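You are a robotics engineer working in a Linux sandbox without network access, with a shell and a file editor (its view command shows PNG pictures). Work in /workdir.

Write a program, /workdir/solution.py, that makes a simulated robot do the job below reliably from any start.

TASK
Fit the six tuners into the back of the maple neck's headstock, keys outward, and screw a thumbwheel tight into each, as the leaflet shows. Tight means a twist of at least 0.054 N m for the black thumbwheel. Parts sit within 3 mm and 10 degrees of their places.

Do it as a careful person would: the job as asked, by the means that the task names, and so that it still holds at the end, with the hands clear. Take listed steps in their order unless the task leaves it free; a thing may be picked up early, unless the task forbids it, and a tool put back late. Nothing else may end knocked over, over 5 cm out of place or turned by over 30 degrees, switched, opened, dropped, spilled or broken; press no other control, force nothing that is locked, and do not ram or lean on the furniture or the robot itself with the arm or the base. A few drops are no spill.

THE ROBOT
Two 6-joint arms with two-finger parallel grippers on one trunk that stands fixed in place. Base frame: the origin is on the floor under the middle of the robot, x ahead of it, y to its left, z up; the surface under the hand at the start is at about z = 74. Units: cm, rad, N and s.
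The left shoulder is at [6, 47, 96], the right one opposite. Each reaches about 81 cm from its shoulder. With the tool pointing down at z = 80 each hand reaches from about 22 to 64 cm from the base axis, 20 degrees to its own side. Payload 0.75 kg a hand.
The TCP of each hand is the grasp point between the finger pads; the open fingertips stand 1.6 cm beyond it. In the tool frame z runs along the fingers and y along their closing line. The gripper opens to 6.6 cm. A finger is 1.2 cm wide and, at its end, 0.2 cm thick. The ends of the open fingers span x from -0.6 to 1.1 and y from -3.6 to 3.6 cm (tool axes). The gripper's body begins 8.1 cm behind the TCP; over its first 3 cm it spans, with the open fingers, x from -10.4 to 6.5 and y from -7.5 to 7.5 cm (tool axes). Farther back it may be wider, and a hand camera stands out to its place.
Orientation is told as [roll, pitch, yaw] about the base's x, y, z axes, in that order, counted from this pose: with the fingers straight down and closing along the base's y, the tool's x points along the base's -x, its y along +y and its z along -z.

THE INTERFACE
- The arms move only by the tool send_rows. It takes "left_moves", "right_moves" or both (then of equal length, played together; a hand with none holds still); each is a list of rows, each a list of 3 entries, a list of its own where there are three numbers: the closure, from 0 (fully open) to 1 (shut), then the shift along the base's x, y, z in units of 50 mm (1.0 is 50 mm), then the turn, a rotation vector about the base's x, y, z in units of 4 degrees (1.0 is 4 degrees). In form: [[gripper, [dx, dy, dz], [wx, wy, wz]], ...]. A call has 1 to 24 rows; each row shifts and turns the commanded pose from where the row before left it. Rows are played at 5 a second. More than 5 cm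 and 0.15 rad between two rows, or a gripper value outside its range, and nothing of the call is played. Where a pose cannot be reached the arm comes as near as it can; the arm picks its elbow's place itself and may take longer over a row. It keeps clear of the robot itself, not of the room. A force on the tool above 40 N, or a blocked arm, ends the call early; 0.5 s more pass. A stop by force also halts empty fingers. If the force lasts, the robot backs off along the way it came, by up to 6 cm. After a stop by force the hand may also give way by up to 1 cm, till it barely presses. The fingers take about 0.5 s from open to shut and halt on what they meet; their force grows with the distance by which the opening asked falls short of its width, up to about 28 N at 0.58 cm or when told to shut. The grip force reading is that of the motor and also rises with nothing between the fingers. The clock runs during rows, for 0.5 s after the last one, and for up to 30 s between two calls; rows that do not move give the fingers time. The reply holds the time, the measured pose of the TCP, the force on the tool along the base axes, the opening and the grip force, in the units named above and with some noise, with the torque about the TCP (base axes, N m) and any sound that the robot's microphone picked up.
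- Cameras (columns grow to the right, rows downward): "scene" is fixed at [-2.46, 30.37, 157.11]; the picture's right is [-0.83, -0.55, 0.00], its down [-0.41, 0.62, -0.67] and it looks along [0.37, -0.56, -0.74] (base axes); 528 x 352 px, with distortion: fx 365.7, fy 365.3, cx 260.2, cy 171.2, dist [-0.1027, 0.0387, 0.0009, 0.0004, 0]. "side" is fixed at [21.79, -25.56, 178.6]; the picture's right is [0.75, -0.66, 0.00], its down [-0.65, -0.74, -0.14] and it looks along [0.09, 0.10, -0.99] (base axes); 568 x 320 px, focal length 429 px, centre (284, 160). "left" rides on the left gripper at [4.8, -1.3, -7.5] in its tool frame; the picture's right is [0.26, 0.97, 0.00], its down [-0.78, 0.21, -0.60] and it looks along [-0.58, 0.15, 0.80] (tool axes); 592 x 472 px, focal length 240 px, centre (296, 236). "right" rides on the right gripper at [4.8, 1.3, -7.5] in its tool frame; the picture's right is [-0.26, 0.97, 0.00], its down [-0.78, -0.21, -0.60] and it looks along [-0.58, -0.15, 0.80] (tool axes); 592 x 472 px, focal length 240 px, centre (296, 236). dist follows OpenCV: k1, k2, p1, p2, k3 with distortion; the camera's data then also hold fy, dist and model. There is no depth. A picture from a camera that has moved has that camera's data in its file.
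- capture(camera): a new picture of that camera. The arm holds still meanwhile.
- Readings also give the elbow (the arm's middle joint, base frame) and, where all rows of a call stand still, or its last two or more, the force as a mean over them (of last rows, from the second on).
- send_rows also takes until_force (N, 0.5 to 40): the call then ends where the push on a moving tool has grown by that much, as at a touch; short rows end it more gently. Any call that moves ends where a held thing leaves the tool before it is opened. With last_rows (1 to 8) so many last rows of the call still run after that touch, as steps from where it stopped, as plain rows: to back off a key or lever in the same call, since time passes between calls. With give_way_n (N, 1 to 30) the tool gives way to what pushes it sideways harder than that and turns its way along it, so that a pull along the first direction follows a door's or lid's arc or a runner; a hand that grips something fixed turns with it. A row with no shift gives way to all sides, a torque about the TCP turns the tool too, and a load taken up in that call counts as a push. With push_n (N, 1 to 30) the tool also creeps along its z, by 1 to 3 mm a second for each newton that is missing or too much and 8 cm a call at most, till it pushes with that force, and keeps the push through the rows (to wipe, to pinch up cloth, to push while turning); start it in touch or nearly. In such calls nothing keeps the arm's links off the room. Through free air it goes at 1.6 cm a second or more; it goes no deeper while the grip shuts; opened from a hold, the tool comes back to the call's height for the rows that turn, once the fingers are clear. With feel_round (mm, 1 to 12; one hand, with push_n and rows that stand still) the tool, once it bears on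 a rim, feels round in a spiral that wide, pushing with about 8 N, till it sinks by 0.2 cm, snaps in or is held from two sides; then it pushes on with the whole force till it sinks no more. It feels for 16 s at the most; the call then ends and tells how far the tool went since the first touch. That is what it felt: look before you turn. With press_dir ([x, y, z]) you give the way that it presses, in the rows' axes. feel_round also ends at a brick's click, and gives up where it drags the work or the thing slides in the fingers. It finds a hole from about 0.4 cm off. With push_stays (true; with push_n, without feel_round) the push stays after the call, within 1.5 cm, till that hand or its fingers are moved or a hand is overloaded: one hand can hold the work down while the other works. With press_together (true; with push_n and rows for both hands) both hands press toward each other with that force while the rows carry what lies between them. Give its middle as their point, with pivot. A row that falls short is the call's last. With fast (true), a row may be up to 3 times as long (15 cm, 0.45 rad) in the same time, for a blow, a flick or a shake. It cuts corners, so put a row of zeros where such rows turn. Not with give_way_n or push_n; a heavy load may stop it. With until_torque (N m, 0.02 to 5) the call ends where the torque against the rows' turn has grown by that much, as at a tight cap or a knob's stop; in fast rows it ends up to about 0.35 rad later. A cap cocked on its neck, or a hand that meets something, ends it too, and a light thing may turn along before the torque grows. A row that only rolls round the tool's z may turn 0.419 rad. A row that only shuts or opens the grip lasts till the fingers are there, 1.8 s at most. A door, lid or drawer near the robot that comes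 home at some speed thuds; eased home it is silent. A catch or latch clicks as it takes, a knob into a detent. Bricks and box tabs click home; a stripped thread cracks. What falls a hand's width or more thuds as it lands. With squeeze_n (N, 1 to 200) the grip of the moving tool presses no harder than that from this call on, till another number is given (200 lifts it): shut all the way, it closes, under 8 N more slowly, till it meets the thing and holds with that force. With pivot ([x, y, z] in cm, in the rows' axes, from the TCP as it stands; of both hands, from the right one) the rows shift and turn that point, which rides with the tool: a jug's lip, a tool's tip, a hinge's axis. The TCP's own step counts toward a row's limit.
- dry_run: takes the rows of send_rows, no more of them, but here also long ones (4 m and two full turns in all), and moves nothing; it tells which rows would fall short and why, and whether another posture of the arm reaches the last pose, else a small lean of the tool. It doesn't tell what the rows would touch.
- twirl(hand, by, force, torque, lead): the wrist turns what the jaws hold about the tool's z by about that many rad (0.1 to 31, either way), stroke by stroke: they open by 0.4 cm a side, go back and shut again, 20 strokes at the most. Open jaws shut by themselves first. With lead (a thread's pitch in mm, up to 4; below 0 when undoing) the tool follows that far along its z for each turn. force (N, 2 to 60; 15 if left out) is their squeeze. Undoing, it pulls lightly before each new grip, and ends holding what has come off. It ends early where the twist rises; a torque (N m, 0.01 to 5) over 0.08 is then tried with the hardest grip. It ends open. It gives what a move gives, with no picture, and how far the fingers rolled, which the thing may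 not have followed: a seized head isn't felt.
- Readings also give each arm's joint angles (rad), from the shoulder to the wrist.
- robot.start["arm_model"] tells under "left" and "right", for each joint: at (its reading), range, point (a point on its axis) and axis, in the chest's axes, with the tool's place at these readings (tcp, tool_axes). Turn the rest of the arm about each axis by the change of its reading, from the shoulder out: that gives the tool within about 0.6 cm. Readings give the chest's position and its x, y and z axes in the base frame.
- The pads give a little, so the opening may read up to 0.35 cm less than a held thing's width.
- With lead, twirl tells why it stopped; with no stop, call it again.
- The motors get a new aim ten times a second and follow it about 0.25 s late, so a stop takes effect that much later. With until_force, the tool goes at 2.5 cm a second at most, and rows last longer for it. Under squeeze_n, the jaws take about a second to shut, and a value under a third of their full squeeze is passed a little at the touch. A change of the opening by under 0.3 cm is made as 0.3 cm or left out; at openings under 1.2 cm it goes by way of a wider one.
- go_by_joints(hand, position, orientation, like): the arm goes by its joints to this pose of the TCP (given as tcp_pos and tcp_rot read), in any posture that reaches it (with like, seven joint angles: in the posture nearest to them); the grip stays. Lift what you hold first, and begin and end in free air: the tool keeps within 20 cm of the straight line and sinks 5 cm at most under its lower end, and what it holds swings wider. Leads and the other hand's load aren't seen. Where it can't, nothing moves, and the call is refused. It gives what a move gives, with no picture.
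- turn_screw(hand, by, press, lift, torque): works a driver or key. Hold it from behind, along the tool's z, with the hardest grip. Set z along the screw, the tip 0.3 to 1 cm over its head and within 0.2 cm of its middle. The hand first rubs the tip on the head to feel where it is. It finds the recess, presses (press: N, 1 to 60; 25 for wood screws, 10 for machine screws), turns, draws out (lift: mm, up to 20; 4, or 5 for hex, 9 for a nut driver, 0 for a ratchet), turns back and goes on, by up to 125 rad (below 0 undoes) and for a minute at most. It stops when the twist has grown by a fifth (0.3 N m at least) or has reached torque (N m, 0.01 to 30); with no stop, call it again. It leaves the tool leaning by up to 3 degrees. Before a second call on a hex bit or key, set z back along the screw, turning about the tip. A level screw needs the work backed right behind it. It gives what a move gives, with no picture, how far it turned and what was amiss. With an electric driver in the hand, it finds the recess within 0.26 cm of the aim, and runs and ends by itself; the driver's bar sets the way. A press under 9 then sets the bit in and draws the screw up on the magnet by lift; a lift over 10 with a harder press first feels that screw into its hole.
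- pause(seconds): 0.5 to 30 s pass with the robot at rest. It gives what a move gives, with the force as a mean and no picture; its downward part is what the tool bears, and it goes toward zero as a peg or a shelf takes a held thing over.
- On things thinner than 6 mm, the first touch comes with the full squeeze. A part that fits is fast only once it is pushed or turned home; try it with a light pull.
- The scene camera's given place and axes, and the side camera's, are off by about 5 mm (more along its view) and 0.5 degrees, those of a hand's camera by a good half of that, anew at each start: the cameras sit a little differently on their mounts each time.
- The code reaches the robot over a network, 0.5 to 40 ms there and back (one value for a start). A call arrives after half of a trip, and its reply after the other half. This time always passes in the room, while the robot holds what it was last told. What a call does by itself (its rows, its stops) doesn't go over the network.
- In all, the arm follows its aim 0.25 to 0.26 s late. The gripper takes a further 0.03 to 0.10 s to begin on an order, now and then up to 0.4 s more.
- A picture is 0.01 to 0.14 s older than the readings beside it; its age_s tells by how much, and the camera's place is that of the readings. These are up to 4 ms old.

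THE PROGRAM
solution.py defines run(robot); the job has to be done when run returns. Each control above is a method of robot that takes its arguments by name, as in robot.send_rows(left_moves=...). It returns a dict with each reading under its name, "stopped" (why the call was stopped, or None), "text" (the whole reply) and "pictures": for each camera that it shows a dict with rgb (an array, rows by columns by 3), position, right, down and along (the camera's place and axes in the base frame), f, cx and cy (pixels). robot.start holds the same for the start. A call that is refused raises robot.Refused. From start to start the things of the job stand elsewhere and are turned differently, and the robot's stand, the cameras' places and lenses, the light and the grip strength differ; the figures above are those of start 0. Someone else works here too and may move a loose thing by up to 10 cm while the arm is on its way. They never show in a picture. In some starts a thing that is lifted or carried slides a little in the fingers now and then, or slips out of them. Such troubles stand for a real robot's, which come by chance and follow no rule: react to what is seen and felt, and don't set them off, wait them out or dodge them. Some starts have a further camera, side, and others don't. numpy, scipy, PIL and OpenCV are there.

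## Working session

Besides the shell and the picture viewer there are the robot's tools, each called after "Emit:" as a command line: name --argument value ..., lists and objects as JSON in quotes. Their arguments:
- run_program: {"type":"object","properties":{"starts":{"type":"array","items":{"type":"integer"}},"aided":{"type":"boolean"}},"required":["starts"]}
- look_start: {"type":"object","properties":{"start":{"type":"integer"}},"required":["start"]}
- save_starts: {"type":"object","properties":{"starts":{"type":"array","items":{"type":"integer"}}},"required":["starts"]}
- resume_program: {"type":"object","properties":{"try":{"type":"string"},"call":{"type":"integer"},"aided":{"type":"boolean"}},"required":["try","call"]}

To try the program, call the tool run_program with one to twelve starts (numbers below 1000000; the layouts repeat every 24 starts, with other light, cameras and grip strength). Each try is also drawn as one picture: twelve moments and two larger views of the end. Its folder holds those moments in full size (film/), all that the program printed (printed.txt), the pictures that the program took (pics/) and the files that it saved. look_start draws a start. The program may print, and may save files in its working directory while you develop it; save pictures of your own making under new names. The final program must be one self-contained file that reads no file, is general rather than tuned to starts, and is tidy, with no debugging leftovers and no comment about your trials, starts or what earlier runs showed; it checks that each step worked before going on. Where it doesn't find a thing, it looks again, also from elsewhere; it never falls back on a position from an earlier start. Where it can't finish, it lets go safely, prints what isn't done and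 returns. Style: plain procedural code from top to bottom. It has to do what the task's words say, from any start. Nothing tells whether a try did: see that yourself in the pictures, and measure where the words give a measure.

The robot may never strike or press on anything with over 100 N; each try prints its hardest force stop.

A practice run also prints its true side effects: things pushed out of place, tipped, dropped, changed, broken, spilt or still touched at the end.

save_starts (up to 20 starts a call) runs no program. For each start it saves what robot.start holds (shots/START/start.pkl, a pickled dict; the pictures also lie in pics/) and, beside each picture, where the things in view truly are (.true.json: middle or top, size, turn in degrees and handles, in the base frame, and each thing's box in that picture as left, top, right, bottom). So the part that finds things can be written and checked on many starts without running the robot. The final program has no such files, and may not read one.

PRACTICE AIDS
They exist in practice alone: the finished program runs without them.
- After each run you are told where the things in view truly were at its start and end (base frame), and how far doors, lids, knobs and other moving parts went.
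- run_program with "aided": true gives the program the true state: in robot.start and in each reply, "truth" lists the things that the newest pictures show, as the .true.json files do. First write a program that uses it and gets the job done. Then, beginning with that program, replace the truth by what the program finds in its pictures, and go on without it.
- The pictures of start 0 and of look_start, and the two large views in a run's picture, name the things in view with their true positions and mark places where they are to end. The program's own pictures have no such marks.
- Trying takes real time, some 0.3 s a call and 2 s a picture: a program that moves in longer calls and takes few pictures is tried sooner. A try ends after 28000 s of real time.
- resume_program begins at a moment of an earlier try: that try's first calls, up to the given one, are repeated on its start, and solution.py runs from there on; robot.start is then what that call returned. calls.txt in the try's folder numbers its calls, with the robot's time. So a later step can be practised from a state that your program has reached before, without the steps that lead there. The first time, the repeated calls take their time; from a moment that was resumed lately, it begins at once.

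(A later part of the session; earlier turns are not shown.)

```bash
cd /workdir; cat src/x9.py; for s in 3 4 1 9; do echo == $s; cat runs/029_start$s/out.txt | cut -c1-220 | tail -70; done
```

```text
def tt(arm):
    c=centre(held_part(arm));t=min([t for t in arm.robot.truth if 'side tuner' in t['name']],key=lambda t:np.linalg.norm(t['centre']+G.d-c));return f"z{t['centre'][2]} y{t['yaw']:.0f} t{t['tilt']}"
def push(arm,n,rows,**o):
    t=arm.reading['time'];play(arm,[arm.aim]*rows,push_n=n,press_dir=[0,0,-1],**o);x=[l[:170] for l in arm.reading['text'].split('\n') if not l.startswith(('left','right','chest','time'))]
    arm.aim,arm.way,arm.doubt=arm.q,np.zeros(6),1
    return f"{arm.reading['time']-t:.0f}s",x
def run(robot):
    robot=Proxy(robot);arm,bench=begin(robot);k=0
    part=[p for p in bench.loose if p.kind=='treble' and p.sunk][0];part=inspect(arm,bench,part)
    hole=2 if robot.start['right_tcp_pos'][0]*100%2<1 else 0
    for rep in range(7):
        seat=tuner_seat(bench,hole)
        pose,hold,tg,c=plan_take(arm,bench,part,[seat])
        if not take(arm,bench,part,pose,hold): break
        for j in range(3):
            k+=1;a=k*2.4;off=np.array([np.cos(a),np.sin(a),0])*(.05,.12,.2)[(k//2)%3]
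            carry(arm,bench,[seat],seat);point,rot=hand_at(seat,arm.held)
            move_to(arm,point+2.95*UP,rot,.1,.3);move_to(arm,point+off+1.25*UP,rot,.06,.25)
            o=[f'T{k} S{k%2} off{arm.point-point}']
            if k%2: glide(arm,point+off+.45*UP,rot);o+=['| glide',arm.point-point,tt(arm)]
            r=push(arm,2,5);o+=['| push',r[0],arm.point-point,tt(arm)]
            if k==1: o+=[r[1]]
            for _ in range(3):
                if arm.point[2]-point[2]<.2: break
                r=push(arm,3,10,feel_round=2.5);o+=['\n      feel',r[0],arm.point-point,tt(arm),r[1]]
            print(*o)
            if j<2: relax(arm);rise(arm,3.3)
        let_go(arm);review(arm,bench,hole)
        part=bench.tuners[hole] or [p for p in bench.loose if p.point[2]>78.3][-1];bench.tuners[hole]=None
    dump()
== 3
[214 340s c0] check_hold: True open2.22 at[ 0.61 -0.25  0.8 ] hold[-0.23 -0.05  1.  ] z[-0.02  0.64 -0.76] t[57.35 -9.71 81.1 ] y-91 t3 s0.00 |true[-0.19  0.09  0.35] y-91 t2
[218 345s c0] check_hold: True open2.22 at[ 0.6  -0.24  0.82] hold[-0.22 -0.08  1.02] z[-0.02  0.65 -0.76] t[56.98 -8.62 81.98] y-90 t1 s0.00 |true[-0.23  0.09  0.33] y-90 t2
[218 345s c0] carry: t*[56.99 -8.73 78.6 ] y-90 t0 s0.00 hole0 h2 l40 s1
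T9 S1 off[-0.13 -0.01  1.21] | glide [-0.04  0.06  0.74] z79.1 y-90 t3 | push 2s [0.23 0.23 0.75] z79.1 y-90 t4 
      feel 5s [ 0.21  0.15 -0.14] z78.2 y-90 t3 ['the right tool went since the first touch: [-0.08, -0.09, -0.85]', 'stopped in row 10 (right hand): it sank and bears again, or is held from two sides; the commanded pose
[237 373s c2] review: 0 head[54.29 -4.73] true[array([54.19, -4.63])] n=12 t*[56.91 -8.62 78.65] y-89 t1 s0.68 |true[ 0.04  0.07 -0.04] y-90 t0
[247 387s c0] take: True w2.24 h0 l30 s-0 open2.22 t[56.72 -8.62 81.5 ] y-89 t1 s0.00 |true[ 0.04 -0.02  0.04] y-90 t0
[248 387s c0] check_hold: True open2.22 at[ 0.67 -0.2   0.73] hold[-0.2   0.23  0.96] z[-0.    0.49 -0.87] t[56.74 -8.63 81.47] y-89 t1 s0.00 |true[ 0.01 -0.    0.06] y-90 t0
[248 387s c0] carry: t*[56.99 -8.73 78.6 ] y-90 t0 s0.00 hole0 h-0 l29 s-0
T10 S0 off[ 0.05 -0.15  1.16] | push 2s [ 0.31 -0.11  1.27] z79.4 y-91 t2 
      feel 10s [0.11 0.11 0.03] z78.0 y-91 t1 ['the right tool went since the first touch: [-0.31, 0.17, -0.89]', 'stopped in row 10 (right hand): it sank and bears again, or is held from two sides; the commanded pose is
[262 411s c0] check_hold: True open2.19 at[ 0.72 -0.22  0.76] hold[-0.21  0.17  1.04] z[-0.01  0.56 -0.83] t[57.47 -8.3  83.16] y-90 t1 s0.00 |true[-0.02  0.07  0.05] y-91 t1
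[266 416s c0] check_hold: True open2.19 at[ 0.7  -0.22  0.84] hold[-0.2   0.09  1.1 ] z[-0.01  0.58 -0.82] t[57.02 -8.72 81.83] y-90 t1 s0.00 |true[-0.07 -0.    0.2 ] y-91 t1
[266 416s c0] carry: t*[56.99 -8.73 78.6 ] y-90 t0 s0.00 hole0 h1 l34 s1
T11 S1 off[0.05 0.23 1.19] | glide [0.1  0.27 0.8 ] z79.0 y-91 t2 | push 2s [0.33 0.28 0.82] z79.0 y-91 t2 
      feel 5s [ 0.07  0.11 -0.05] z78.1 y-91 t2 ['the right tool went since the first touch: [-0.29, -0.19, -0.87]', 'stopped in row 10 (right hand): it sank and bears again, or is held from two sides; the commanded pose
[274 430s c0] check_hold: True open2.19 at[ 0.71 -0.24  0.91] hold[-0.21  0.01  1.16] z[-0.02  0.61 -0.79] t[57.41 -8.33 83.03] y-90 t2 s0.00 |true[-0.17  0.09  0.26] y-91 t3
[278 434s c0] check_hold: True open2.19 at[ 0.71 -0.25  0.96] hold[-0.23 -0.05  1.2 ] z[-0.02  0.62 -0.78] t[57.02 -8.76 81.72] y-90 t1 s0.00 |true[-0.17  0.04  0.3 ] y-91 t2
[278 434s c0] carry: t*[56.99 -8.73 78.6 ] y-90 t0 s0.00 hole0 h2 l38 s2
T12 S0 off[-0.01 -0.01  1.25] | push 2s [0.13 0.1  1.27] z79.6 y-90 t3 
      feel 18s [ 0.05  0.13 -0.14] z78.1 y-90 t1 ['the right tool went since the first touch: [-0.2, 0.03, -0.05]']
[294 473s c2] review: 0 head[54.29 -4.73] true[array([54.19, -4.63])] n=13 None
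[300 483s c0] take: True w2.24 h-2 l29 s0 open2.22 t[56.6  -8.61 81.59] y-92 t1 s0.00 |true[0.04 0.03 0.04] y-93 t0
[301 483s c0] check_hold: True open2.22 at[ 0.62 -0.21  0.58] hold[-0.2   0.25  0.81] z[-0.01  0.5  -0.87] t[56.61 -8.63 81.58] y-92 t1 s0.00 |true[0.03 0.06 0.05] y-93 t0
[301 483s c0] carry: t*[56.99 -8.73 78.6 ] y-90 t0 s0.00 hole0 h-2 l29 s0
T13 S1 off[ 0.04 -0.06  1.33] | glide [0.12 0.11 0.92] z78.9 y-90 t1 | push 2s [0.19 0.15 0.9 ] z78.9 y-90 t3 
      feel 8s [-0.09  0.1   0.03] z78.0 y-89 t2 ['the right tool went since the first touch: [-0.32, -0.08, -0.91]', 'stopped in row 10 (right hand): it sank and bears again, or is held from two sides; the commanded pose
[313 505s c0] check_hold: True open2.22 at[ 0.61 -0.23  0.63] hold[-0.21  0.13  0.87] z[-0.01  0.58 -0.81] t[57.3  -8.28 83.04] y-89 t3 s0.00 |true[-0.13 -0.01  0.19] y-90 t3
[317 509s c0] check_hold: True open2.22 at[ 0.6  -0.22  0.65] hold[-0.2   0.09  0.88] z[-0.02  0.6  -0.8 ] t[57.05 -8.63 81.89] y-90 t1 s0.00 |true[-0.1   0.    0.13] y-91 t1
[317 509s c0] carry: t*[56.99 -8.73 78.6 ] y-90 t0 s0.00 hole0 h2 l36 s1
T14 S0 off[-0.05  0.03  1.19] | push 2s [0.13 0.07 1.27] z79.5 y-91 t2 
      feel 5s [ 0.07  0.04 -0.05] z78.1 y-90 t2 ['the right tool went since the first touch: [-0.13, -0.11, -0.81]', 'stopped in row 10 (right hand): it sank and bears again, or is held from two sides; the commanded pose
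[330 528s c0] check_hold: True open2.22 at[ 0.58 -0.24  0.7 ] hold[-0.22  0.03  0.92] z[-0.02  0.61 -0.8 ] t[57.48 -8.28 83.06] y-90 t2 s0.00 |true[-0.15  0.05  0.2 ] y-91 t4
[334 532s c0] check_hold: True open2.22 at[ 0.58 -0.24  0.75] hold[-0.22 -0.01  0.95] z[-0.02  0.62 -0.79] t[57.1  -8.69 81.77] y-90 t1 s0.00 |true[-0.15  0.07  0.25] y-90 t1
[334 532s c0] carry: t*[56.99 -8.73 78.6 ] y-90 t0 s0.00 hole0 h2 l37 s1
T15 S1 off[ 0.04 -0.16  1.27] | glide [-0.06 -0.01  0.81] z79.0 y-90 t2 | push 2s [0.13 0.11 0.7 ] z78.9 y-90 t3 
      feel 5s [ 0.13  0.06 -0.1 ] z78.2 y-90 t3 ['the right tool went since the first touch: [-0.05, -0.06, -0.77]', 'stopped in row 10 (right hand): it sank and bears again, or is held from two sides; the commanded pose
[355 561s c1] review: 0 head[54.29 -4.73] true[array([54.19, -4.73])] n=12 t*[56.92 -8.7  78.68] y-89 t1 s0.68 |true[ 0.03  0.07 -0.06] y-90 t0
[361 572s c0] take: True w2.24 h-1 l30 s-1 open2.22 t[56.78 -8.68 81.73] y-90 t1 s0.00 |true[ 0.07  0.04 -0.01] y-91 t0
[362 572s c0] check_hold: True open2.22 at[ 0.69 -0.19  0.65] hold[-0.18  0.27  0.91] z[ 0.    0.51 -0.86] t[56.83 -8.67 81.65] y-89 t1 s0.00 |true[0.02 0.04 0.08] y-91 t0
[362 572s c0] carry: t*[56.99 -8.73 78.6 ] y-90 t0 s0.00 hole0 h-1 l29 s-1
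T16 S0 off[0.12 0.15 1.31] | push 2s [0.33 0.2  1.39] z79.4 y-91 t1 
      feel 8s [0.09 0.06 0.03] z78.0 y-91 t3 ['the right tool went since the first touch: [-0.32, -0.14, -0.88]', 'stopped in row 10 (right hand): it sank and bears again, or is held from two sides; the commanded pose is
[371 590s c0] check_hold: True open2.22 at[ 0.72 -0.22  0.6 ] hold[-0.2   0.24  0.91] z[-0.01  0.58 -0.81] t[57.36 -8.34 83.18] y-89 t3 s0.00 |true[0.02 0.08 0.08] y-91 t4
[375 594s c0] check_hold: True open2.22 at[ 0.73 -0.21  0.65] hold[-0.2   0.18  0.97] z[-0.01  0.61 -0.79] t[57.07 -8.65 82.  ] y-91 t2 s0.00 |true[-0.    0.04  0.16] y-92 t1
[375 594s c0] carry: t*[56.99 -8.73 78.6 ] y-90 t0 s0.00 hole0 h1 l36 s1
T17 S1 off[-0.15  0.03  1.32] | glide [-0.16  0.22  0.89] z79.0 y-91 t3 | push 2s [0.04 0.25 0.8 ] z79.0 y-91 t3 
      feel 6s [ 0.02  0.17 -0.02] z78.1 y-90 t2 ['the right tool went since the first touch: [-0.04, -0.08, -0.82]', 'stopped in row 10 (right hand): it sank and bears again, or is held from two sides; the commanded pose
[384 610s c0] check_hold: True open2.22 at[ 0.71 -0.22  0.69] hold[-0.21  0.13  0.98] z[-0.01  0.62 -0.78] t[57.43 -8.24 83.1 ] y-90 t2 s0.00 |true[-0.1  -0.01  0.16] y-91 t3
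[388 615s c0] check_hold: True open2.22 at[ 0.71 -0.21  0.71] hold[-0.19  0.1   1.  ] z[-0.02  0.63 -0.77] t[57.04 -8.65 82.03] y-90 t1 s0.00 |true[-0.1   0.04  0.19] y-91 t1
[388 615s c0] carry: t*[56.99 -8.73 78.6 ] y-90 t0 s0.00 hole0 h1 l39 s1
T18 S0 off[ 0.02 -0.01  1.32] | push 2s [0.2  0.14 1.32] z79.6 y-91 t3 
      feel 5s [ 0.14  0.12 -0.07] z78.1 y-90 t3 ['the right tool went since the first touch: [-0.05, -0.04, -0.73]', 'stopped in row 10 (right hand): it sank and bears again, or is held from two sides; the commanded pose
[403 638s c2] review: 0 head[54.29 -4.73] true[array([54.19, -4.63])] n=12 t*[56.95 -8.63 78.69] y-89 t0 s0.66 |true[ 0.1   0.08 -0.08] y-90 t0
[409 649s c0] take: True w2.24 h1 l30 s0 open2.22 t[56.79 -8.69 81.68] y-90 t1 s0.00 |true[ 0.06  0.06 -0.06] y-90 t1
[410 649s c0] check_hold: True open2.22 at[ 0.63 -0.19  0.56] hold[-0.19  0.26  0.8 ] z[-0.    0.5  -0.87] t[56.79 -8.7  81.64] y-90 t1 s0.00 |true[ 0.06  0.06 -0.02] y-90 t1
[410 649s c0] carry: t*[56.99 -8.73 78.6 ] y-90 t0 s0.00 hole0 h0 l29 s0
T19 S1 off[-0.02  0.1   1.26] | glide [-0.13  0.14  0.34] z78.4 y-90 t1 | push 2s [0.05 0.18 0.41] z78.4 y-90 t1 
      feel 18s [ 0.03  0.2  -0.02] z78.1 y-87 t0 ['the right tool went since the first touch: [-0.14, -0.06, -0.08]']
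[418 676s c0] check_hold: True open2.22 at[ 0.61 -0.22  0.6 ] hold[-0.21  0.2   0.83] z[-0.02  0.53 -0.85] t[57.43 -9.57 81.42] y-89 t1 s0.00 |true[-0.07 -0.    0.1 ] y-89 t1
[422 680s c0] check_hold: True open2.19 at[ 0.76 -0.22  0.76] hold[-0.22  0.18  1.06] z[-0.01  0.58 -0.81] t[56.91 -8.63 81.8 ] y-91 t4 s0.00 |true[-0.13  0.11  0.09] y-91 t4
[422 680s c0] carry: t*[56.99 -8.73 78.6 ] y-90 t0 s0.00 hole0 h2 l32 s1
T20 S0 off[-0.12 -0.09  1.22] | push 2s [0.04 0.09 1.34] z79.5 y-90 t2 
      feel 6s [ 0.06  0.06 -0.02] z78.1 y-90 t2 ['the right tool went since the first touch: [-0.1, -0.09, -0.81]', 'stopped in row 10 (right hand): it sank and bears again, or is held from two sides; the commanded pose 
[432 697s c0] check_hold: True open2.19 at[ 0.75 -0.22  0.84] hold[-0.22  0.09  1.12] z[-0.01  0.61 -0.8 ] t[57.51 -8.24 83.03] y-90 t2 s0.00 |true[-0.17 -0.01  0.16] y-90 t3
[436 701s c0] check_hold: True open2.19 at[ 0.74 -0.24  0.89] hold[-0.24  0.04  1.16] z[-0.01  0.61 -0.79] t[57.11 -8.61 81.99] y-91 t1 s0.00 |true[-0.17  0.09  0.22] y-90 t2
[436 701s c0] carry: t*[56.99 -8.73 78.6 ] y-90 t0 s0.00 hole0 h1 l37 s1
T21 S1 off[ 0.1  -0.03  1.11] | glide [0.23 0.1  0.7 ] z79.0 y-90 t2 | push 2s [0.36 0.2  0.7 ] z79.0 y-90 t3 
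      feel 5s [ 0.33  0.08 -0.13] z78.2 y-90 t3 ['the right tool went since the first touch: [-0.06, -0.08, -0.81]', 'stopped in row 10 (right hand): it sank and bears again, or is held from two sides; the commanded pose
[452 726s c2] review: 0 head[54.29 -4.73] true[array([54.29, -4.63])] n=12 t*[57.07 -8.65 78.71] y-89 t1 s0.71 |true[ 0.09  0.12 -0.08] y-90 t0
== 4
[18 24s c2] find_headstock: [54.4  -5.61 78.6 ] yaw -0.0 d[ 0.1  -0.61  0.  ] err[ 18.71  10.25  -8.9  -87.33  15.4  -18.42]
[42 52s c18] survey: [[38.1, -27.6, 75.6], [39.9, -2.6, 77.2]]
     w[ 30.67 -15.67  74.86] y0 t2 s0.89 |true[ 0.03 -0.14 -0.06] y65 t0
     w[ 45.96 -42.64  74.63] y1 t3 s0.82 |true[0.13 0.03 0.17] y51 t0
     w[ 47.12 -31.73  74.64] y-1 t3 s0.78 |true[0.08 0.02 0.16] y-91 t0
     w[ 29.06 -27.34  74.67] y1 t3 s0.75 |true[ 0.04 -0.17  0.13] y-49 t0
     w[ 32.8  -41.33  74.67] y0 t2 s0.74 |true[-0.   -0.08  0.13] y-32 t0
     b*[37.63 -2.88 77.22] y-89 t3 s0.65 |true[-0.06 -0.07 -0.05] y-88 t0
     b*[37.86 -8.25 77.26] y-88 t2 s0.63 |true[ 0.01 -0.23 -0.1 ] y-88 t0
     w*[ 34.14 -29.57  75.39] y-1 t1 s0.70 |true[-0.05 -0.14  0.21] y-123 t3
     b*[37.41  2.68 77.24] y-88 t2 s0.62 |true[-0.03 -0.17 -0.09] y-88 t0
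     t*[42.04 -2.71 77.35] y-87 t1 s0.61 |true[ 0.02 -0.08 -0.17] y-88 t0
     t*[42.32 -8.17 77.25] y-88 t1 s0.60 |true[-0.05 -0.1  -0.04] y-88 t0
     t*[41.87  2.81 77.29] y-88 t1 s0.57 |true[-0.11 -0.07 -0.08] y-88 t0
MARK 000000 42
[48 80s c3] inspect: t*[42.  -2.7 77.2] y-88 t2 s0.69 |true[ 0.07 -0.09 -0.01] y-88 t0 n=13
[58 96s c0] take: True w2.24 h4 l45 s2 open2.22 t[41.88 -2.64 80.03] y-87 t2 s0.00 |true[ 0.09 -0.26 -0.03] y-87 t0
[59 96s c0] check_hold: True open2.22 at[ 0.81 -0.2   0.35] hold[-0.19  0.34  0.82] z[-0.01  0.7  -0.72] t[41.83 -2.65 80.07] y-87 t1 s0.00 |true[ 0.04 -0.24 -0.09] y-87 t0
[61 100s c0] check_hold: True open2.22 at[ 0.81 -0.23  0.37] hold[-0.21  0.26  0.86] z[-0.01  0.75 -0.67] t[57.03 -1.57 81.76] y-90 t4 s0.00 |true[0.06 0.06 0.15] y-90 t1
[61 100s c0] carry: t*[57.1  -1.61 78.6 ] y-90 t0 s0.00 hole2 h1 l44 s1
T1 S1 off[0.   0.03 1.24] | glide [-0.05  0.05  0.29] z78.4 y-90 t3 | push 2s [0.08 0.12 0.34] z78.5 y-91 t4 [] 
      feel 8s [0.17 0.08 0.16] z78.2 y-89 t1 ['the right tool went since the first touch: [0.06, -0.05, -0.2]', 'stopped in row 10 (right hand): it sank and bears again, or is held from two sides; the commanded pose is n
[73 122s c0] check_hold: True open2.22 at[ 0.79 -0.25  0.32] hold[-0.22  0.23  0.83] z[-0.02  0.79 -0.61] t[57.68 -1.16 83.79] y-88 t2 s0.00 |true[-0.01 -0.01  0.03] y-89 t2
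[77 126s c0] check_hold: True open2.22 at[ 0.81 -0.26  0.3 ] hold[-0.24  0.26  0.83] z[-0.02  0.79 -0.61] t[57.06 -1.5  82.06] y-90 t1 s0.00 |true[ 0.09 -0.    0.03] y-91 t1
[77 126s c0] carry: t*[57.1  -1.61 78.6 ] y-90 t0 s0.00 hole2 h1 l52 s2
T2 S0 off[ 0.01 -0.14  1.15] | push 2s [ 0.2  -0.12  1.11] z79.2 y-91 t1 
      feel 5s [ 0.05 -0.04  0.03] z78.1 y-90 t2 ['the right tool went since the first touch: [-0.26, -0.04, -0.89]', 'stopped in row 10 (right hand): it sank and bears again, or is held from two sides; the commanded pose
[88 144s c0] check_hold: True open2.22 at[ 0.8  -0.25  0.27] hold[-0.23  0.25  0.81] z[-0.01  0.81 -0.59] t[57.6  -1.13 83.7 ] y-90 t3 s0.00 |true[ 0.05  0.08 -0.04] y-90 t3
[92 148s c0] check_hold: True open2.22 at[ 0.82 -0.25  0.26] hold[-0.25  0.27  0.81] z[-0.01  0.8  -0.59] t[56.97 -1.65 81.69] y-90 t0 s0.00 |true[-0.02  0.04  0.  ] y-90 t0
[92 148s c0] carry: t*[57.1  -1.61 78.6 ] y-90 t0 s0.00 hole2 h1 l54 s1
T3 S1 off[0.09 0.05 1.34] | glide [0.09 0.08 0.44] z78.4 y-90 t1 | push 2s [0.17 0.09 0.26] z78.3 y-90 t1 
      feel 17s [-0.15  0.3  -0.02] z78.1 y-86 t1 ['the right tool went since the first touch: [-0.35, 0.13, -0.05]']
[111 188s c1] review: 2 head[54.4  -5.61] true[array([54.3 , -5.41])] n=13 None
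[113 192s c0] still_there: True 0.57
[120 202s c0] take: True w2.38 h36 l36 s2 open2.46 t[56.63 -1.37 81.3 ] y-91 t2 s0.00 |true[ 0.12 -0.02  0.22] y-91 t1
[121 202s c0] check_hold: True open2.46 at[ 0.44 -0.29  0.6 ] hold[-0.24 -0.13  0.76] z[-0.34  0.45 -0.83] t[56.62 -1.43 81.37] y-90 t1 s0.00 |true[0.12 0.02 0.11] y-91 t1
[121 202s c0] carry: t*[57.1  -1.61 78.6 ] y-90 t0 s0.00 hole2 h37 l35 s2
[124 207s c0] move_to: FAILED off[0.58 0.19 1.25]
T4 S0 off[0.38 0.15 2.5 ] | push 2s [0.11 0.21 1.96] z79.9 y-92 t7 
      feel 8s [-0.08  0.29  0.14] z78.4 y-102 t4 ['the right tool went since the first touch: [-0.15, -0.03, -0.61]', 'stopped in row 10 (right hand): it sank and bears again, or is held from two sides; the commanded pos
[129 219s c0] check_hold: True open2.34 at[ 0.43 -0.3   0.56] hold[-0.25 -0.16  0.71] z[-0.34  0.48 -0.81] t[57.57 -1.   83.52] y-91 t3 s0.00 |true[-0.03 -0.31  0.16] y-103 t3
[133 224s c0] check_hold: True open2.34 at[ 0.44 -0.28  0.56] hold[-0.25 -0.14  0.71] z[-0.34  0.49 -0.8 ] t[56.99 -1.62 81.83] y-90 t1 s0.00 |true[-0.04 -0.38  0.19] y-102 t1
[133 224s c0] carry: t*[57.1  -1.61 78.6 ] y-90 t0 s0.00 hole2 h35 l36 s-0
T5 S1 off[ 0.22 -0.18  1.27] | glide [ 0.16 -0.09  0.79] z79.0 y-102 t2 | push 2s [0.31 0.15 0.74] z79.0 y-103 t1 
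      feel 4s [0.05 0.02 0.02] z78.5 y-110 t9 ['the right tool went since the first touch: [-0.27, -0.15, -0.73]', 'stopped in row 10 (right hand): it sank and bears again, or is held from two sides; the commanded pose i
[147 243s c0] check_hold: False open1.83 at[ 0.44 -0.28  0.56] hold[-0.25 -0.14  0.71] z[-0.34  0.49 -0.8 ] t[57.71 -1.25 83.52] y-90 t3 s0.00 |true[-0.29 -1.09  0.2 ] y-134 t5
[147 243s c0] carry: None h36 l40 s-0
[148 245s c0] move_to: FAILED off[0.34 0.36 1.72]
[149 248s c0] move_to: FAILED off[0.46 0.51 2.17]
T6 S0 off[0.45 0.56 3.42] | push 2s [0.62 0.84 3.2 ] z81.5 y-134 t5 
      feel 18s [0.91 1.23 1.69] z80.6 y-143 t24 ['the right tool went since the first touch: [0.2, 0.24, -0.59]'] 
      feel 3s [1.19 0.96 0.35] z79.3 y-144 t24 ['the right tool went since the first touch: [0.29, -0.25, -1.36]', 'stopped in row 10 (right hand): it sank and bears again, or is held from two sides; the commanded pose i
      feel 18s [ 1.48  1.34 -0.02] z78.9 y-144 t27 ['the right tool went since the first touch: [-0.1, -0.06, -0.03]']
[164 303s c2] review: 2 head[54.4  -5.61] true[array([54.3 , -5.71])] n=13 None
[166 310s c0] still_there: True 0.44
[175 322s c0] take: False w1.8 h75 l8 s8 open3.0 
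== 1
[18 24s c2] find_headstock: [54.39 -4.9  78.6 ] yaw 0.0 d[0.09 0.1  0.  ] err[-7.11  3.61 -5.2  19.57  1.49 74.43]
[42 51s c18] survey: [[38.1, -26.9, 75.6], [38.6, -2.1, 77.2]]
     w[ 28.23 -24.86  74.71] y-1 t1 s0.90 |true[-0.03 -0.04  0.09] y85 t0
     w[ 39.6  -44.24  74.77] y-2 t2 s0.88 |true[-0.01  0.04  0.03] y42 t0
     w[ 39.27 -39.48  74.81] y1 t1 s0.86 |true[ 0.02  0.08 -0.01] y-108 t0
     w[ 47.06 -34.64  74.67] y1 t3 s0.82 |true[-0.07  0.04  0.13] y-142 t0
     w[ 46.1  -22.55  74.73] y-0 t2 s0.81 |true[-0.01  0.05  0.07] y74 t0
     t*[40.86 -1.96 77.17] y-83 t2 s0.72 |true[ 0.03 -0.03 -0.01] y-83 t0
     t*[41.51 -7.43 77.13] y-83 t1 s0.71 |true[-0.02 -0.05  0.04] y-83 t0
     w[ 40.69 -18.61  74.69] y1 t3 s0.79 |true[-0.    0.01  0.11] y134 t0
     t*[40.25  3.48 77.17] y-83 t1 s0.67 |true[-0.05 -0.06  0.01] y-83 t0
     b*[37.04 -7.91 77.17] y-83 t2 s0.67 |true[ 0.06 -0.04 -0.02] y-83 t0
     b*[35.81  2.98 77.13] y-84 t2 s0.66 |true[-0.02 -0.03  0.02] y-83 t0
     b*[36.41 -2.49 77.12] y-84 t2 s0.66 |true[ 0.09 -0.06  0.01] y-83 t0
MARK 000000 42
[48 77s c2] inspect: t*[40.82 -1.99 77.18] y-83 t2 s0.81 |true[0.08 0.   0.  ] y-83 t0 n=12
[59 94s c0] take: True w2.24 h9 l45 s2 open2.22 t[40.66 -1.95 80.04] y-83 t2 s0.00 |true[ 0.04 -0.04  0.04] y-84 t0
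[60 94s c0] check_hold: True open2.22 at[ 0.91 -0.21  0.33] hold[-0.18  0.42  0.88] z[-0.02  0.7  -0.71] t[40.61 -1.98 80.01] y-83 t1 s0.00 |true[0.08 0.01 0.07] y-84 t0
[62 98s c0] check_hold: True open2.22 at[ 0.88 -0.23  0.3 ] hold[-0.2   0.41  0.85] z[-0.02  0.71 -0.7 ] t[57.   -0.91 81.7 ] y-90 t1 s0.00 |true[0.15 0.02 0.03] y-91 t1
[62 98s c0] carry: t*[57.09 -0.9  78.6 ] y-90 t0 s0.00 hole2 h2 l44 s2
T1 S1 off[-0.06 -0.06  1.22] | glide [0.01 0.23 0.9 ] z79.0 y-90 t0 | push 2s [0.19 0.24 0.91] z78.9 y-90 t1 [] 
      feel 6s [-0.15  0.06  0.01] z78.1 y-89 t1 ['the right tool went since the first touch: [-0.39, -0.17, -0.92]', 'stopped in row 10 (right hand): it sank and bears again, or is held from two sides; the commanded pose
[77 120s c0] check_hold: True open2.22 at[ 0.89 -0.23  0.3 ] hold[-0.2   0.35  0.88] z[-0.02  0.76 -0.65] t[57.28 -0.44 83.15] y-89 t2 s0.00 |true[0.06 0.1  0.02] y-89 t3
[81 124s c0] check_hold: True open2.22 at[ 0.88 -0.24  0.32] hold[-0.21  0.33  0.88] z[-0.02  0.76 -0.66] t[57.02 -0.82 81.92] y-90 t0 s0.00 |true[0.03 0.11 0.08] y-90 t1
[81 124s c0] carry: t*[57.09 -0.9  78.6 ] y-90 t0 s0.00 hole2 h2 l49 s2
T2 S0 off[-0.02 -0.08  1.17] | push 2s [0.07 0.11 0.98] z79.1 y-90 t1 
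      feel 3s [ 0.09  0.11 -0.01] z78.1 y-90 t1 ['the right tool went since the first touch: [0.03, 0.05, -0.75]', 'stopped in row 10 (right hand): it sank and bears again, or is held from two sides; the commanded pose i
[91 138s c0] check_hold: True open2.22 at[ 0.88 -0.25  0.31] hold[-0.23  0.34  0.88] z[-0.01  0.76 -0.65] t[57.48 -0.36 83.09] y-89 t2 s0.00 |true[0.05 0.03 0.07] y-90 t2
[95 142s c0] check_hold: True open2.22 at[ 0.89 -0.25  0.32] hold[-0.23  0.34  0.89] z[-0.01  0.76 -0.65] t[57.05 -0.88 81.71] y-90 t1 s0.00 |true[0.09 0.08 0.08] y-90 t0
[95 142s c0] carry: t*[57.09 -0.9  78.6 ] y-90 t0 s0.00 hole2 h1 l49 s1
T3 S1 off[ 0.03 -0.05  1.27] | glide [0.06 0.15 0.79] z78.9 y-90 t0 | push 2s [0.19 0.31 0.88] z79.0 y-90 t1 
      feel 5s [-0.09  0.13 -0.04] z78.1 y-90 t1 ['the right tool went since the first touch: [-0.33, -0.18, -0.92]', 'stopped in row 10 (right hand): it sank and bears again, or is held from two sides; the commanded pose
[117 174s c1] review: 2 head[54.39 -4.9 ] true[array([54.29, -4.8 ])] n=11 t*[56.97 -0.78 78.65] y-89 t1 s0.73 |true[ 0.07  0.06 -0.06] y-90 t0
[126 187s c0] take: True w2.38 h36 l41 s1 open2.46 t[56.79 -0.8  81.47] y-89 t1 s0.00 |true[ 0.16 -0.02  0.03] y-91 t1
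[127 187s c0] check_hold: True open2.46 at[ 0.4  -0.29  0.56] hold[-0.2  -0.2   0.69] z[-0.37  0.51 -0.77] t[56.78 -0.84 81.44] y-90 t1 s0.00 |true[0.16 0.03 0.04] y-91 t1
[127 187s c0] carry: t*[57.09 -0.9  78.6 ] y-90 t0 s0.00 hole2 h36 l40 s0
T4 S0 off[-0.23 -0.06  1.  ] | push 2s [-0.06  0.14  1.1 ] z79.2 y-91 t1 
      feel 8s [-0.2  -0.    0.18] z78.4 y-100 t9 ['the right tool went since the first touch: [-0.25, -0.21, -0.76]', 'stopped in row 10 (right hand): it sank and bears again, or is held from two sides; the commanded pos
[138 207s c0] check_hold: True open2.34 at[ 0.37 -0.29  0.63] hold[-0.19 -0.25  0.71] z[-0.35  0.5  -0.79] t[57.28 -0.5  83.14] y-90 t5 s0.00 |true[ 0.03 -0.25  0.16] y-100 t7
[142 211s c0] check_hold: True open2.34 at[ 0.36 -0.29  0.66] hold[-0.18 -0.26  0.74] z[-0.34  0.49 -0.8 ] t[57.26 -0.81 81.97] y-90 t1 s0.00 |true[ 0.07 -0.29  0.1 ] y-101 t2
[142 211s c0] carry: t*[57.09 -0.9  78.6 ] y-90 t0 s0.00 hole2 h35 l38 s-1
T5 S1 off[ 0.13 -0.07  1.32] | glide [ 0.23 -0.06  0.82] z79.0 y-101 t1 | push 2s [0.41 0.05 0.82] z79.0 y-101 t1 
      feel 10s [0.41 0.28 0.35] z78.4 y-102 t6 ['the right tool went since the first touch: [0.0, 0.18, -0.45]', 'stopped in row 10 (right hand): it sank and bears again, or is held from two sides; the commanded pose is 
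      feel 12s [ 0.54  0.19 -0.06] z78.6 y-129 t8 ['the right tool went since the first touch: [0.0, -0.2, -0.46]', 'stopped in row 10 (right hand): it sank and bears again, or is held from two sides; the commanded pose 
[155 246s c0] check_hold: False open1.83 at[ 0.36 -0.29  0.66] hold[-0.18 -0.26  0.74] z[-0.34  0.49 -0.8 ] t[58.15 -0.33 83.13] y-88 t6 s0.00 |true[-0.53 -1.05  0.42] y-130 t6
[155 246s c0] carry: None h37 l42 s-1
[156 248s c0] move_to: FAILED off[0.44 0.32 1.8 ]
[157 251s c0] move_to: FAILED off[0.31 0.49 1.75]
T6 S0 off[0.3  0.54 3.  ] | push 2s [0.57 0.8  3.29] z81.9 y-131 t9 
      feel 18s [0.54 0.75 1.71] z80.8 y-140 t15 ['the right tool went since the first touch: [-0.12, -0.12, -0.34]'] 
      feel 17s [0.78 0.8  1.64] z80.7 y-142 t12 ['the right tool went since the first touch: [0.24, 0.02, -0.09]'] 
      feel 17s [0.6  0.61 1.47] z80.7 y-143 t16 ['the right tool went since the first touch: [-0.19, -0.14, -0.18]']
[171 316s c2] review: 2 head[54.55 -4.76] true[array([54.39, -4.8 ])] n=12 None
== 9
     t*[39.91 -0.26 77.21] y-90 t1 s0.77 |true[0.08 0.12 0.01] y-91 t0
     w[ 47.17 -29.32  74.86] y1 t1 s0.85 |true[ 0.07 -0.03 -0.06] y4 t0
     w[ 46.51 -24.54  74.8 ] y0 t3 s0.84 |true[ 0.02 -0.01  0.  ] y177 t0
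     w[ 38.22 -37.32  74.78] y1 t3 s0.82 |true[ 0.01 -0.03  0.02] y-131 t0
     w[ 42.76 -17.83  74.88] y-0 t1 s0.80 |true[-0.03 -0.02 -0.08] y161 t0
     b*[35.44 -5.7  77.09] y-91 t2 s0.71 |true[0.04 0.01 0.07] y-91 t0
     t*[39.87 -5.73 77.16] y-90 t2 s0.71 |true[0.02 0.08 0.04] y-91 t0
     b*[35.49 -0.23 77.15] y-91 t1 s0.70 |true[-0.01  0.04  0.04] y-91 t0
     b*[ 35.4  -11.23  77.21] y-91 t1 s0.66 |true[-0.03  0.06  0.  ] y-91 t0
     t*[ 39.84 -11.24  77.14] y-90 t3 s0.66 |true[0.02 0.07 0.01] y-91 t0
     w[ 62.23 -13.85  74.67] y176 t49 s0.58 |true[-15.4   -4.8    0.13] y-58 t0
     w[ 57.58 -13.33  79.21] y179 t45 s0.56 |true[-10.74  -5.32  -4.41] y-58 t0
MARK 000000 42
[48 78s c2] inspect: t*[39.98 -0.23 77.05] y-91 t1 s0.78 |true[0.   0.09 0.14] y-91 t0 n=14
[54 90s c0] take: True w2.38 h35 l36 s0 open2.45 t[39.87 -0.38 80.01] y-91 t1 s0.00 |true[0.01 0.05 0.19] y-90 t1
[55 90s c0] check_hold: True open2.45 at[ 0.35 -0.3   0.55] hold[-0.22 -0.18  0.66] z[-0.34  0.46 -0.82] t[39.85 -0.45 80.18] y-90 t1 s0.00 |true[0.03 0.12 0.  ] y-90 t1
[57 94s c0] check_hold: True open2.45 at[ 0.36 -0.28  0.49] hold[-0.22 -0.13  0.62] z[-0.35  0.46 -0.82] t[57.24 -1.15 81.83] y-90 t1 s0.00 |true[ 0.15  0.12 -0.01] y-90 t1
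[57 94s c0] carry: t*[57.33 -1.05 78.6 ] y-90 t0 s0.00 hole2 h37 l34 s2
T1 S1 off[0.09 0.04 1.48] | glide [-0.13 -0.02  0.42] z78.4 y-90 t1 | push 2s [0.1  0.08 0.5 ] z78.5 y-90 t1 [] 
      feel 18s [-0.13  0.17  0.11] z78.1 y-94 t1 ['the right tool went since the first touch: [-0.29, 0.05, -0.04]']
[76 132s c0] check_hold: True open2.39 at[ 0.31 -0.27  0.56] hold[-0.27 -0.05  0.63] z[-0.21  0.25 -0.94] t[56.97 -0.84 80.16] y-87 t17 s0.00 |true[ 0.04 -0.33 -0.32] y-95 t6
!! 77 carry 134.2 ['stops so far: 1, the hardest at 40 N', 'stopped in row 6 (right hand): the force on the tool passed its limit at 40 N (the readings are from after the stop); the commanded pose is now the measured one
!! 79 carry 138.9 ['stops so far: 1, the hardest at 40 N']
!! 81 carry 143.2 ['stops so far: 1, the hardest at 40 N']
[82 143s c0] check_hold: True open2.38 at[ 0.36 -0.25  0.54] hold[-0.29 -0.    0.63] z[-0.2   0.25 -0.95] t[ 31.2  -40.18  77.91] y-88 t18 s0.00 |true[ 0.3  -0.07 -0.17] y-95 t17
[82 143s c1] carry: t[ 31.13 -40.05  76.51] y-87 t17 s0.00 h39 l36 s1
!! 87  158.6 ['stops so far: 1, the hardest at 40 N']
[87 159s c0] move_to: FAILED off[ -9.88 -15.09  -1.53]
!! 89  168.1 ['stops so far: 1, the hardest at 40 N']
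[89 168s c0] move_to: FAILED off[ -9.84 -14.82  -1.73]
T2 S0 off[ -9.83 -14.94  -0.48] | push 2s [ -9.63 -14.74  -0.3 ] z77.7 y-97 t8
!! 91  170.6 ['stops so far: 1, the hardest at 40 N']
!! 92  172.7 ['stops so far: 1, the hardest at 40 N']
[93 173s c0] check_hold: True open2.38 at[ 0.39 -0.23  0.5 ] hold[-0.32  0.05  0.6 ] z[-0.18  0.23 -0.96] t[ 48.19 -15.39  82.51] y-89 t10 s0.00 |true[ 0.35 -0.05 -0.24] y-96 t10
!! 94 carry 174.6 ['stops so far: 1, the hardest at 40 N']
!! 96 carry 178.2 ['stops so far: 1, the hardest at 40 N']
!! 98 carry 184.5 ['stops so far: 1, the hardest at 40 N']
[99 184s c0] check_hold: True open2.38 at[ 0.42 -0.2   0.47] hold[-0.3   0.1   0.57] z[-0.19  0.22 -0.96] t[ 31.32 -40.21  78.25] y-59 t10 s0.00 |true[ 0.35  0.09 -0.29] y-67 t10
[99 184s c1] carry: t[ 31.13 -40.05  76.56] y-59 t10 s0.00 h72 l27 s2
!! 104  206.7 ['stops so far: 1, the hardest at 40 N']
[104 207s c0] move_to: FAILED off[-2.54 -2.33 -1.37]
!! 105  209.2 ['stops so far: 1, the hardest at 40 N']
[105 209s c0] move_to: FAILED off[-2.05 -1.82  1.17]
!! 106  211.5 ['stops so far: 1, the hardest at 40 N']
T3 S1 off[-1.98 -1.72  2.42] | glide [-2.07 -1.65  1.49] z79.8 y-147 t61 | push 2s [-1.92 -1.53  1.14] z79.5 y-147 t61 
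      feel 17s [-1.85 -1.41  1.09] z79.5 y-150 t62 ['the right tool went since the first touch: [0.05, 0.08, -0.07]', 'stops so far: 1, the hardest at 40 N'] 
      feel 17s [-1.9  -1.51  1.08] z79.5 y-150 t63 ['the right tool went since the first touch: [-0.06, -0.07, 0.0]', 'stops so far: 1, the hardest at 40 N'] 
      feel 17s [-1.8  -1.3   1.06] z79.5 y-150 t62 ['the right tool went since the first touch: [0.1, 0.21, -0.02]', 'stops so far: 1, the hardest at 40 N']
!! 111 let_go 264.2 ['stops so far: 1, the hardest at 40 N']
!! 112 let_go 265.7 ['stops so far: 1, the hardest at 40 N']
!! 113 let_go 267.4 ['stops so far: 1, the hardest at 40 N']
!! 115 review 270.5 ['stops so far: 1, the hardest at 40 N']
!! 117 review 272.9 ['stops so far: 1, the hardest at 40 N']
!! 119 review 275.2 ['stops so far: 1, the hardest at 40 N']
[120 275s c3] review: 2 head[54.63 -5.05] true[array([54.63, -4.95])] n=14 None
!! 121 take 281.1 ['stops so far: 1, the hardest at 40 N']
[122 281s c0] still_there: True 0.56
!! 123 take 283.3 ['stops so far: 1, the hardest at 40 N']
!! 124 take 284.2 ['stops so far: 1, the hardest at 40 N']
!! 125 take 285.1 ['stops so far: 1, the hardest at 40 N']
!! 126 take 286.1 ['stops so far: 1, the hardest at 40 N']
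!! 127 take 287.0 ['stops so far: 1, the hardest at 40 N']
!! 128 take 288.7 ['stops so far: 1, the hardest at 40 N']
!! 129 take 289.6 ['stops so far: 1, the hardest at 40 N']
!! 130 take 290.5 ['stops so far: 1, the hardest at 40 N']
!! 131 take 291.4 ['stops so far: 1, the hardest at 40 N']
!! 132 take 292.6 ['stops so far: 1, the hardest at 40 N']
!! 133 take 293.7 ['stops so far: 1, the hardest at 40 N']
!! 134 take 295.4 ['stops so far: 1, the hardest at 40 N']
[134 295s c0] take: False w0.5 h57 l26 s12 open1.71 
```

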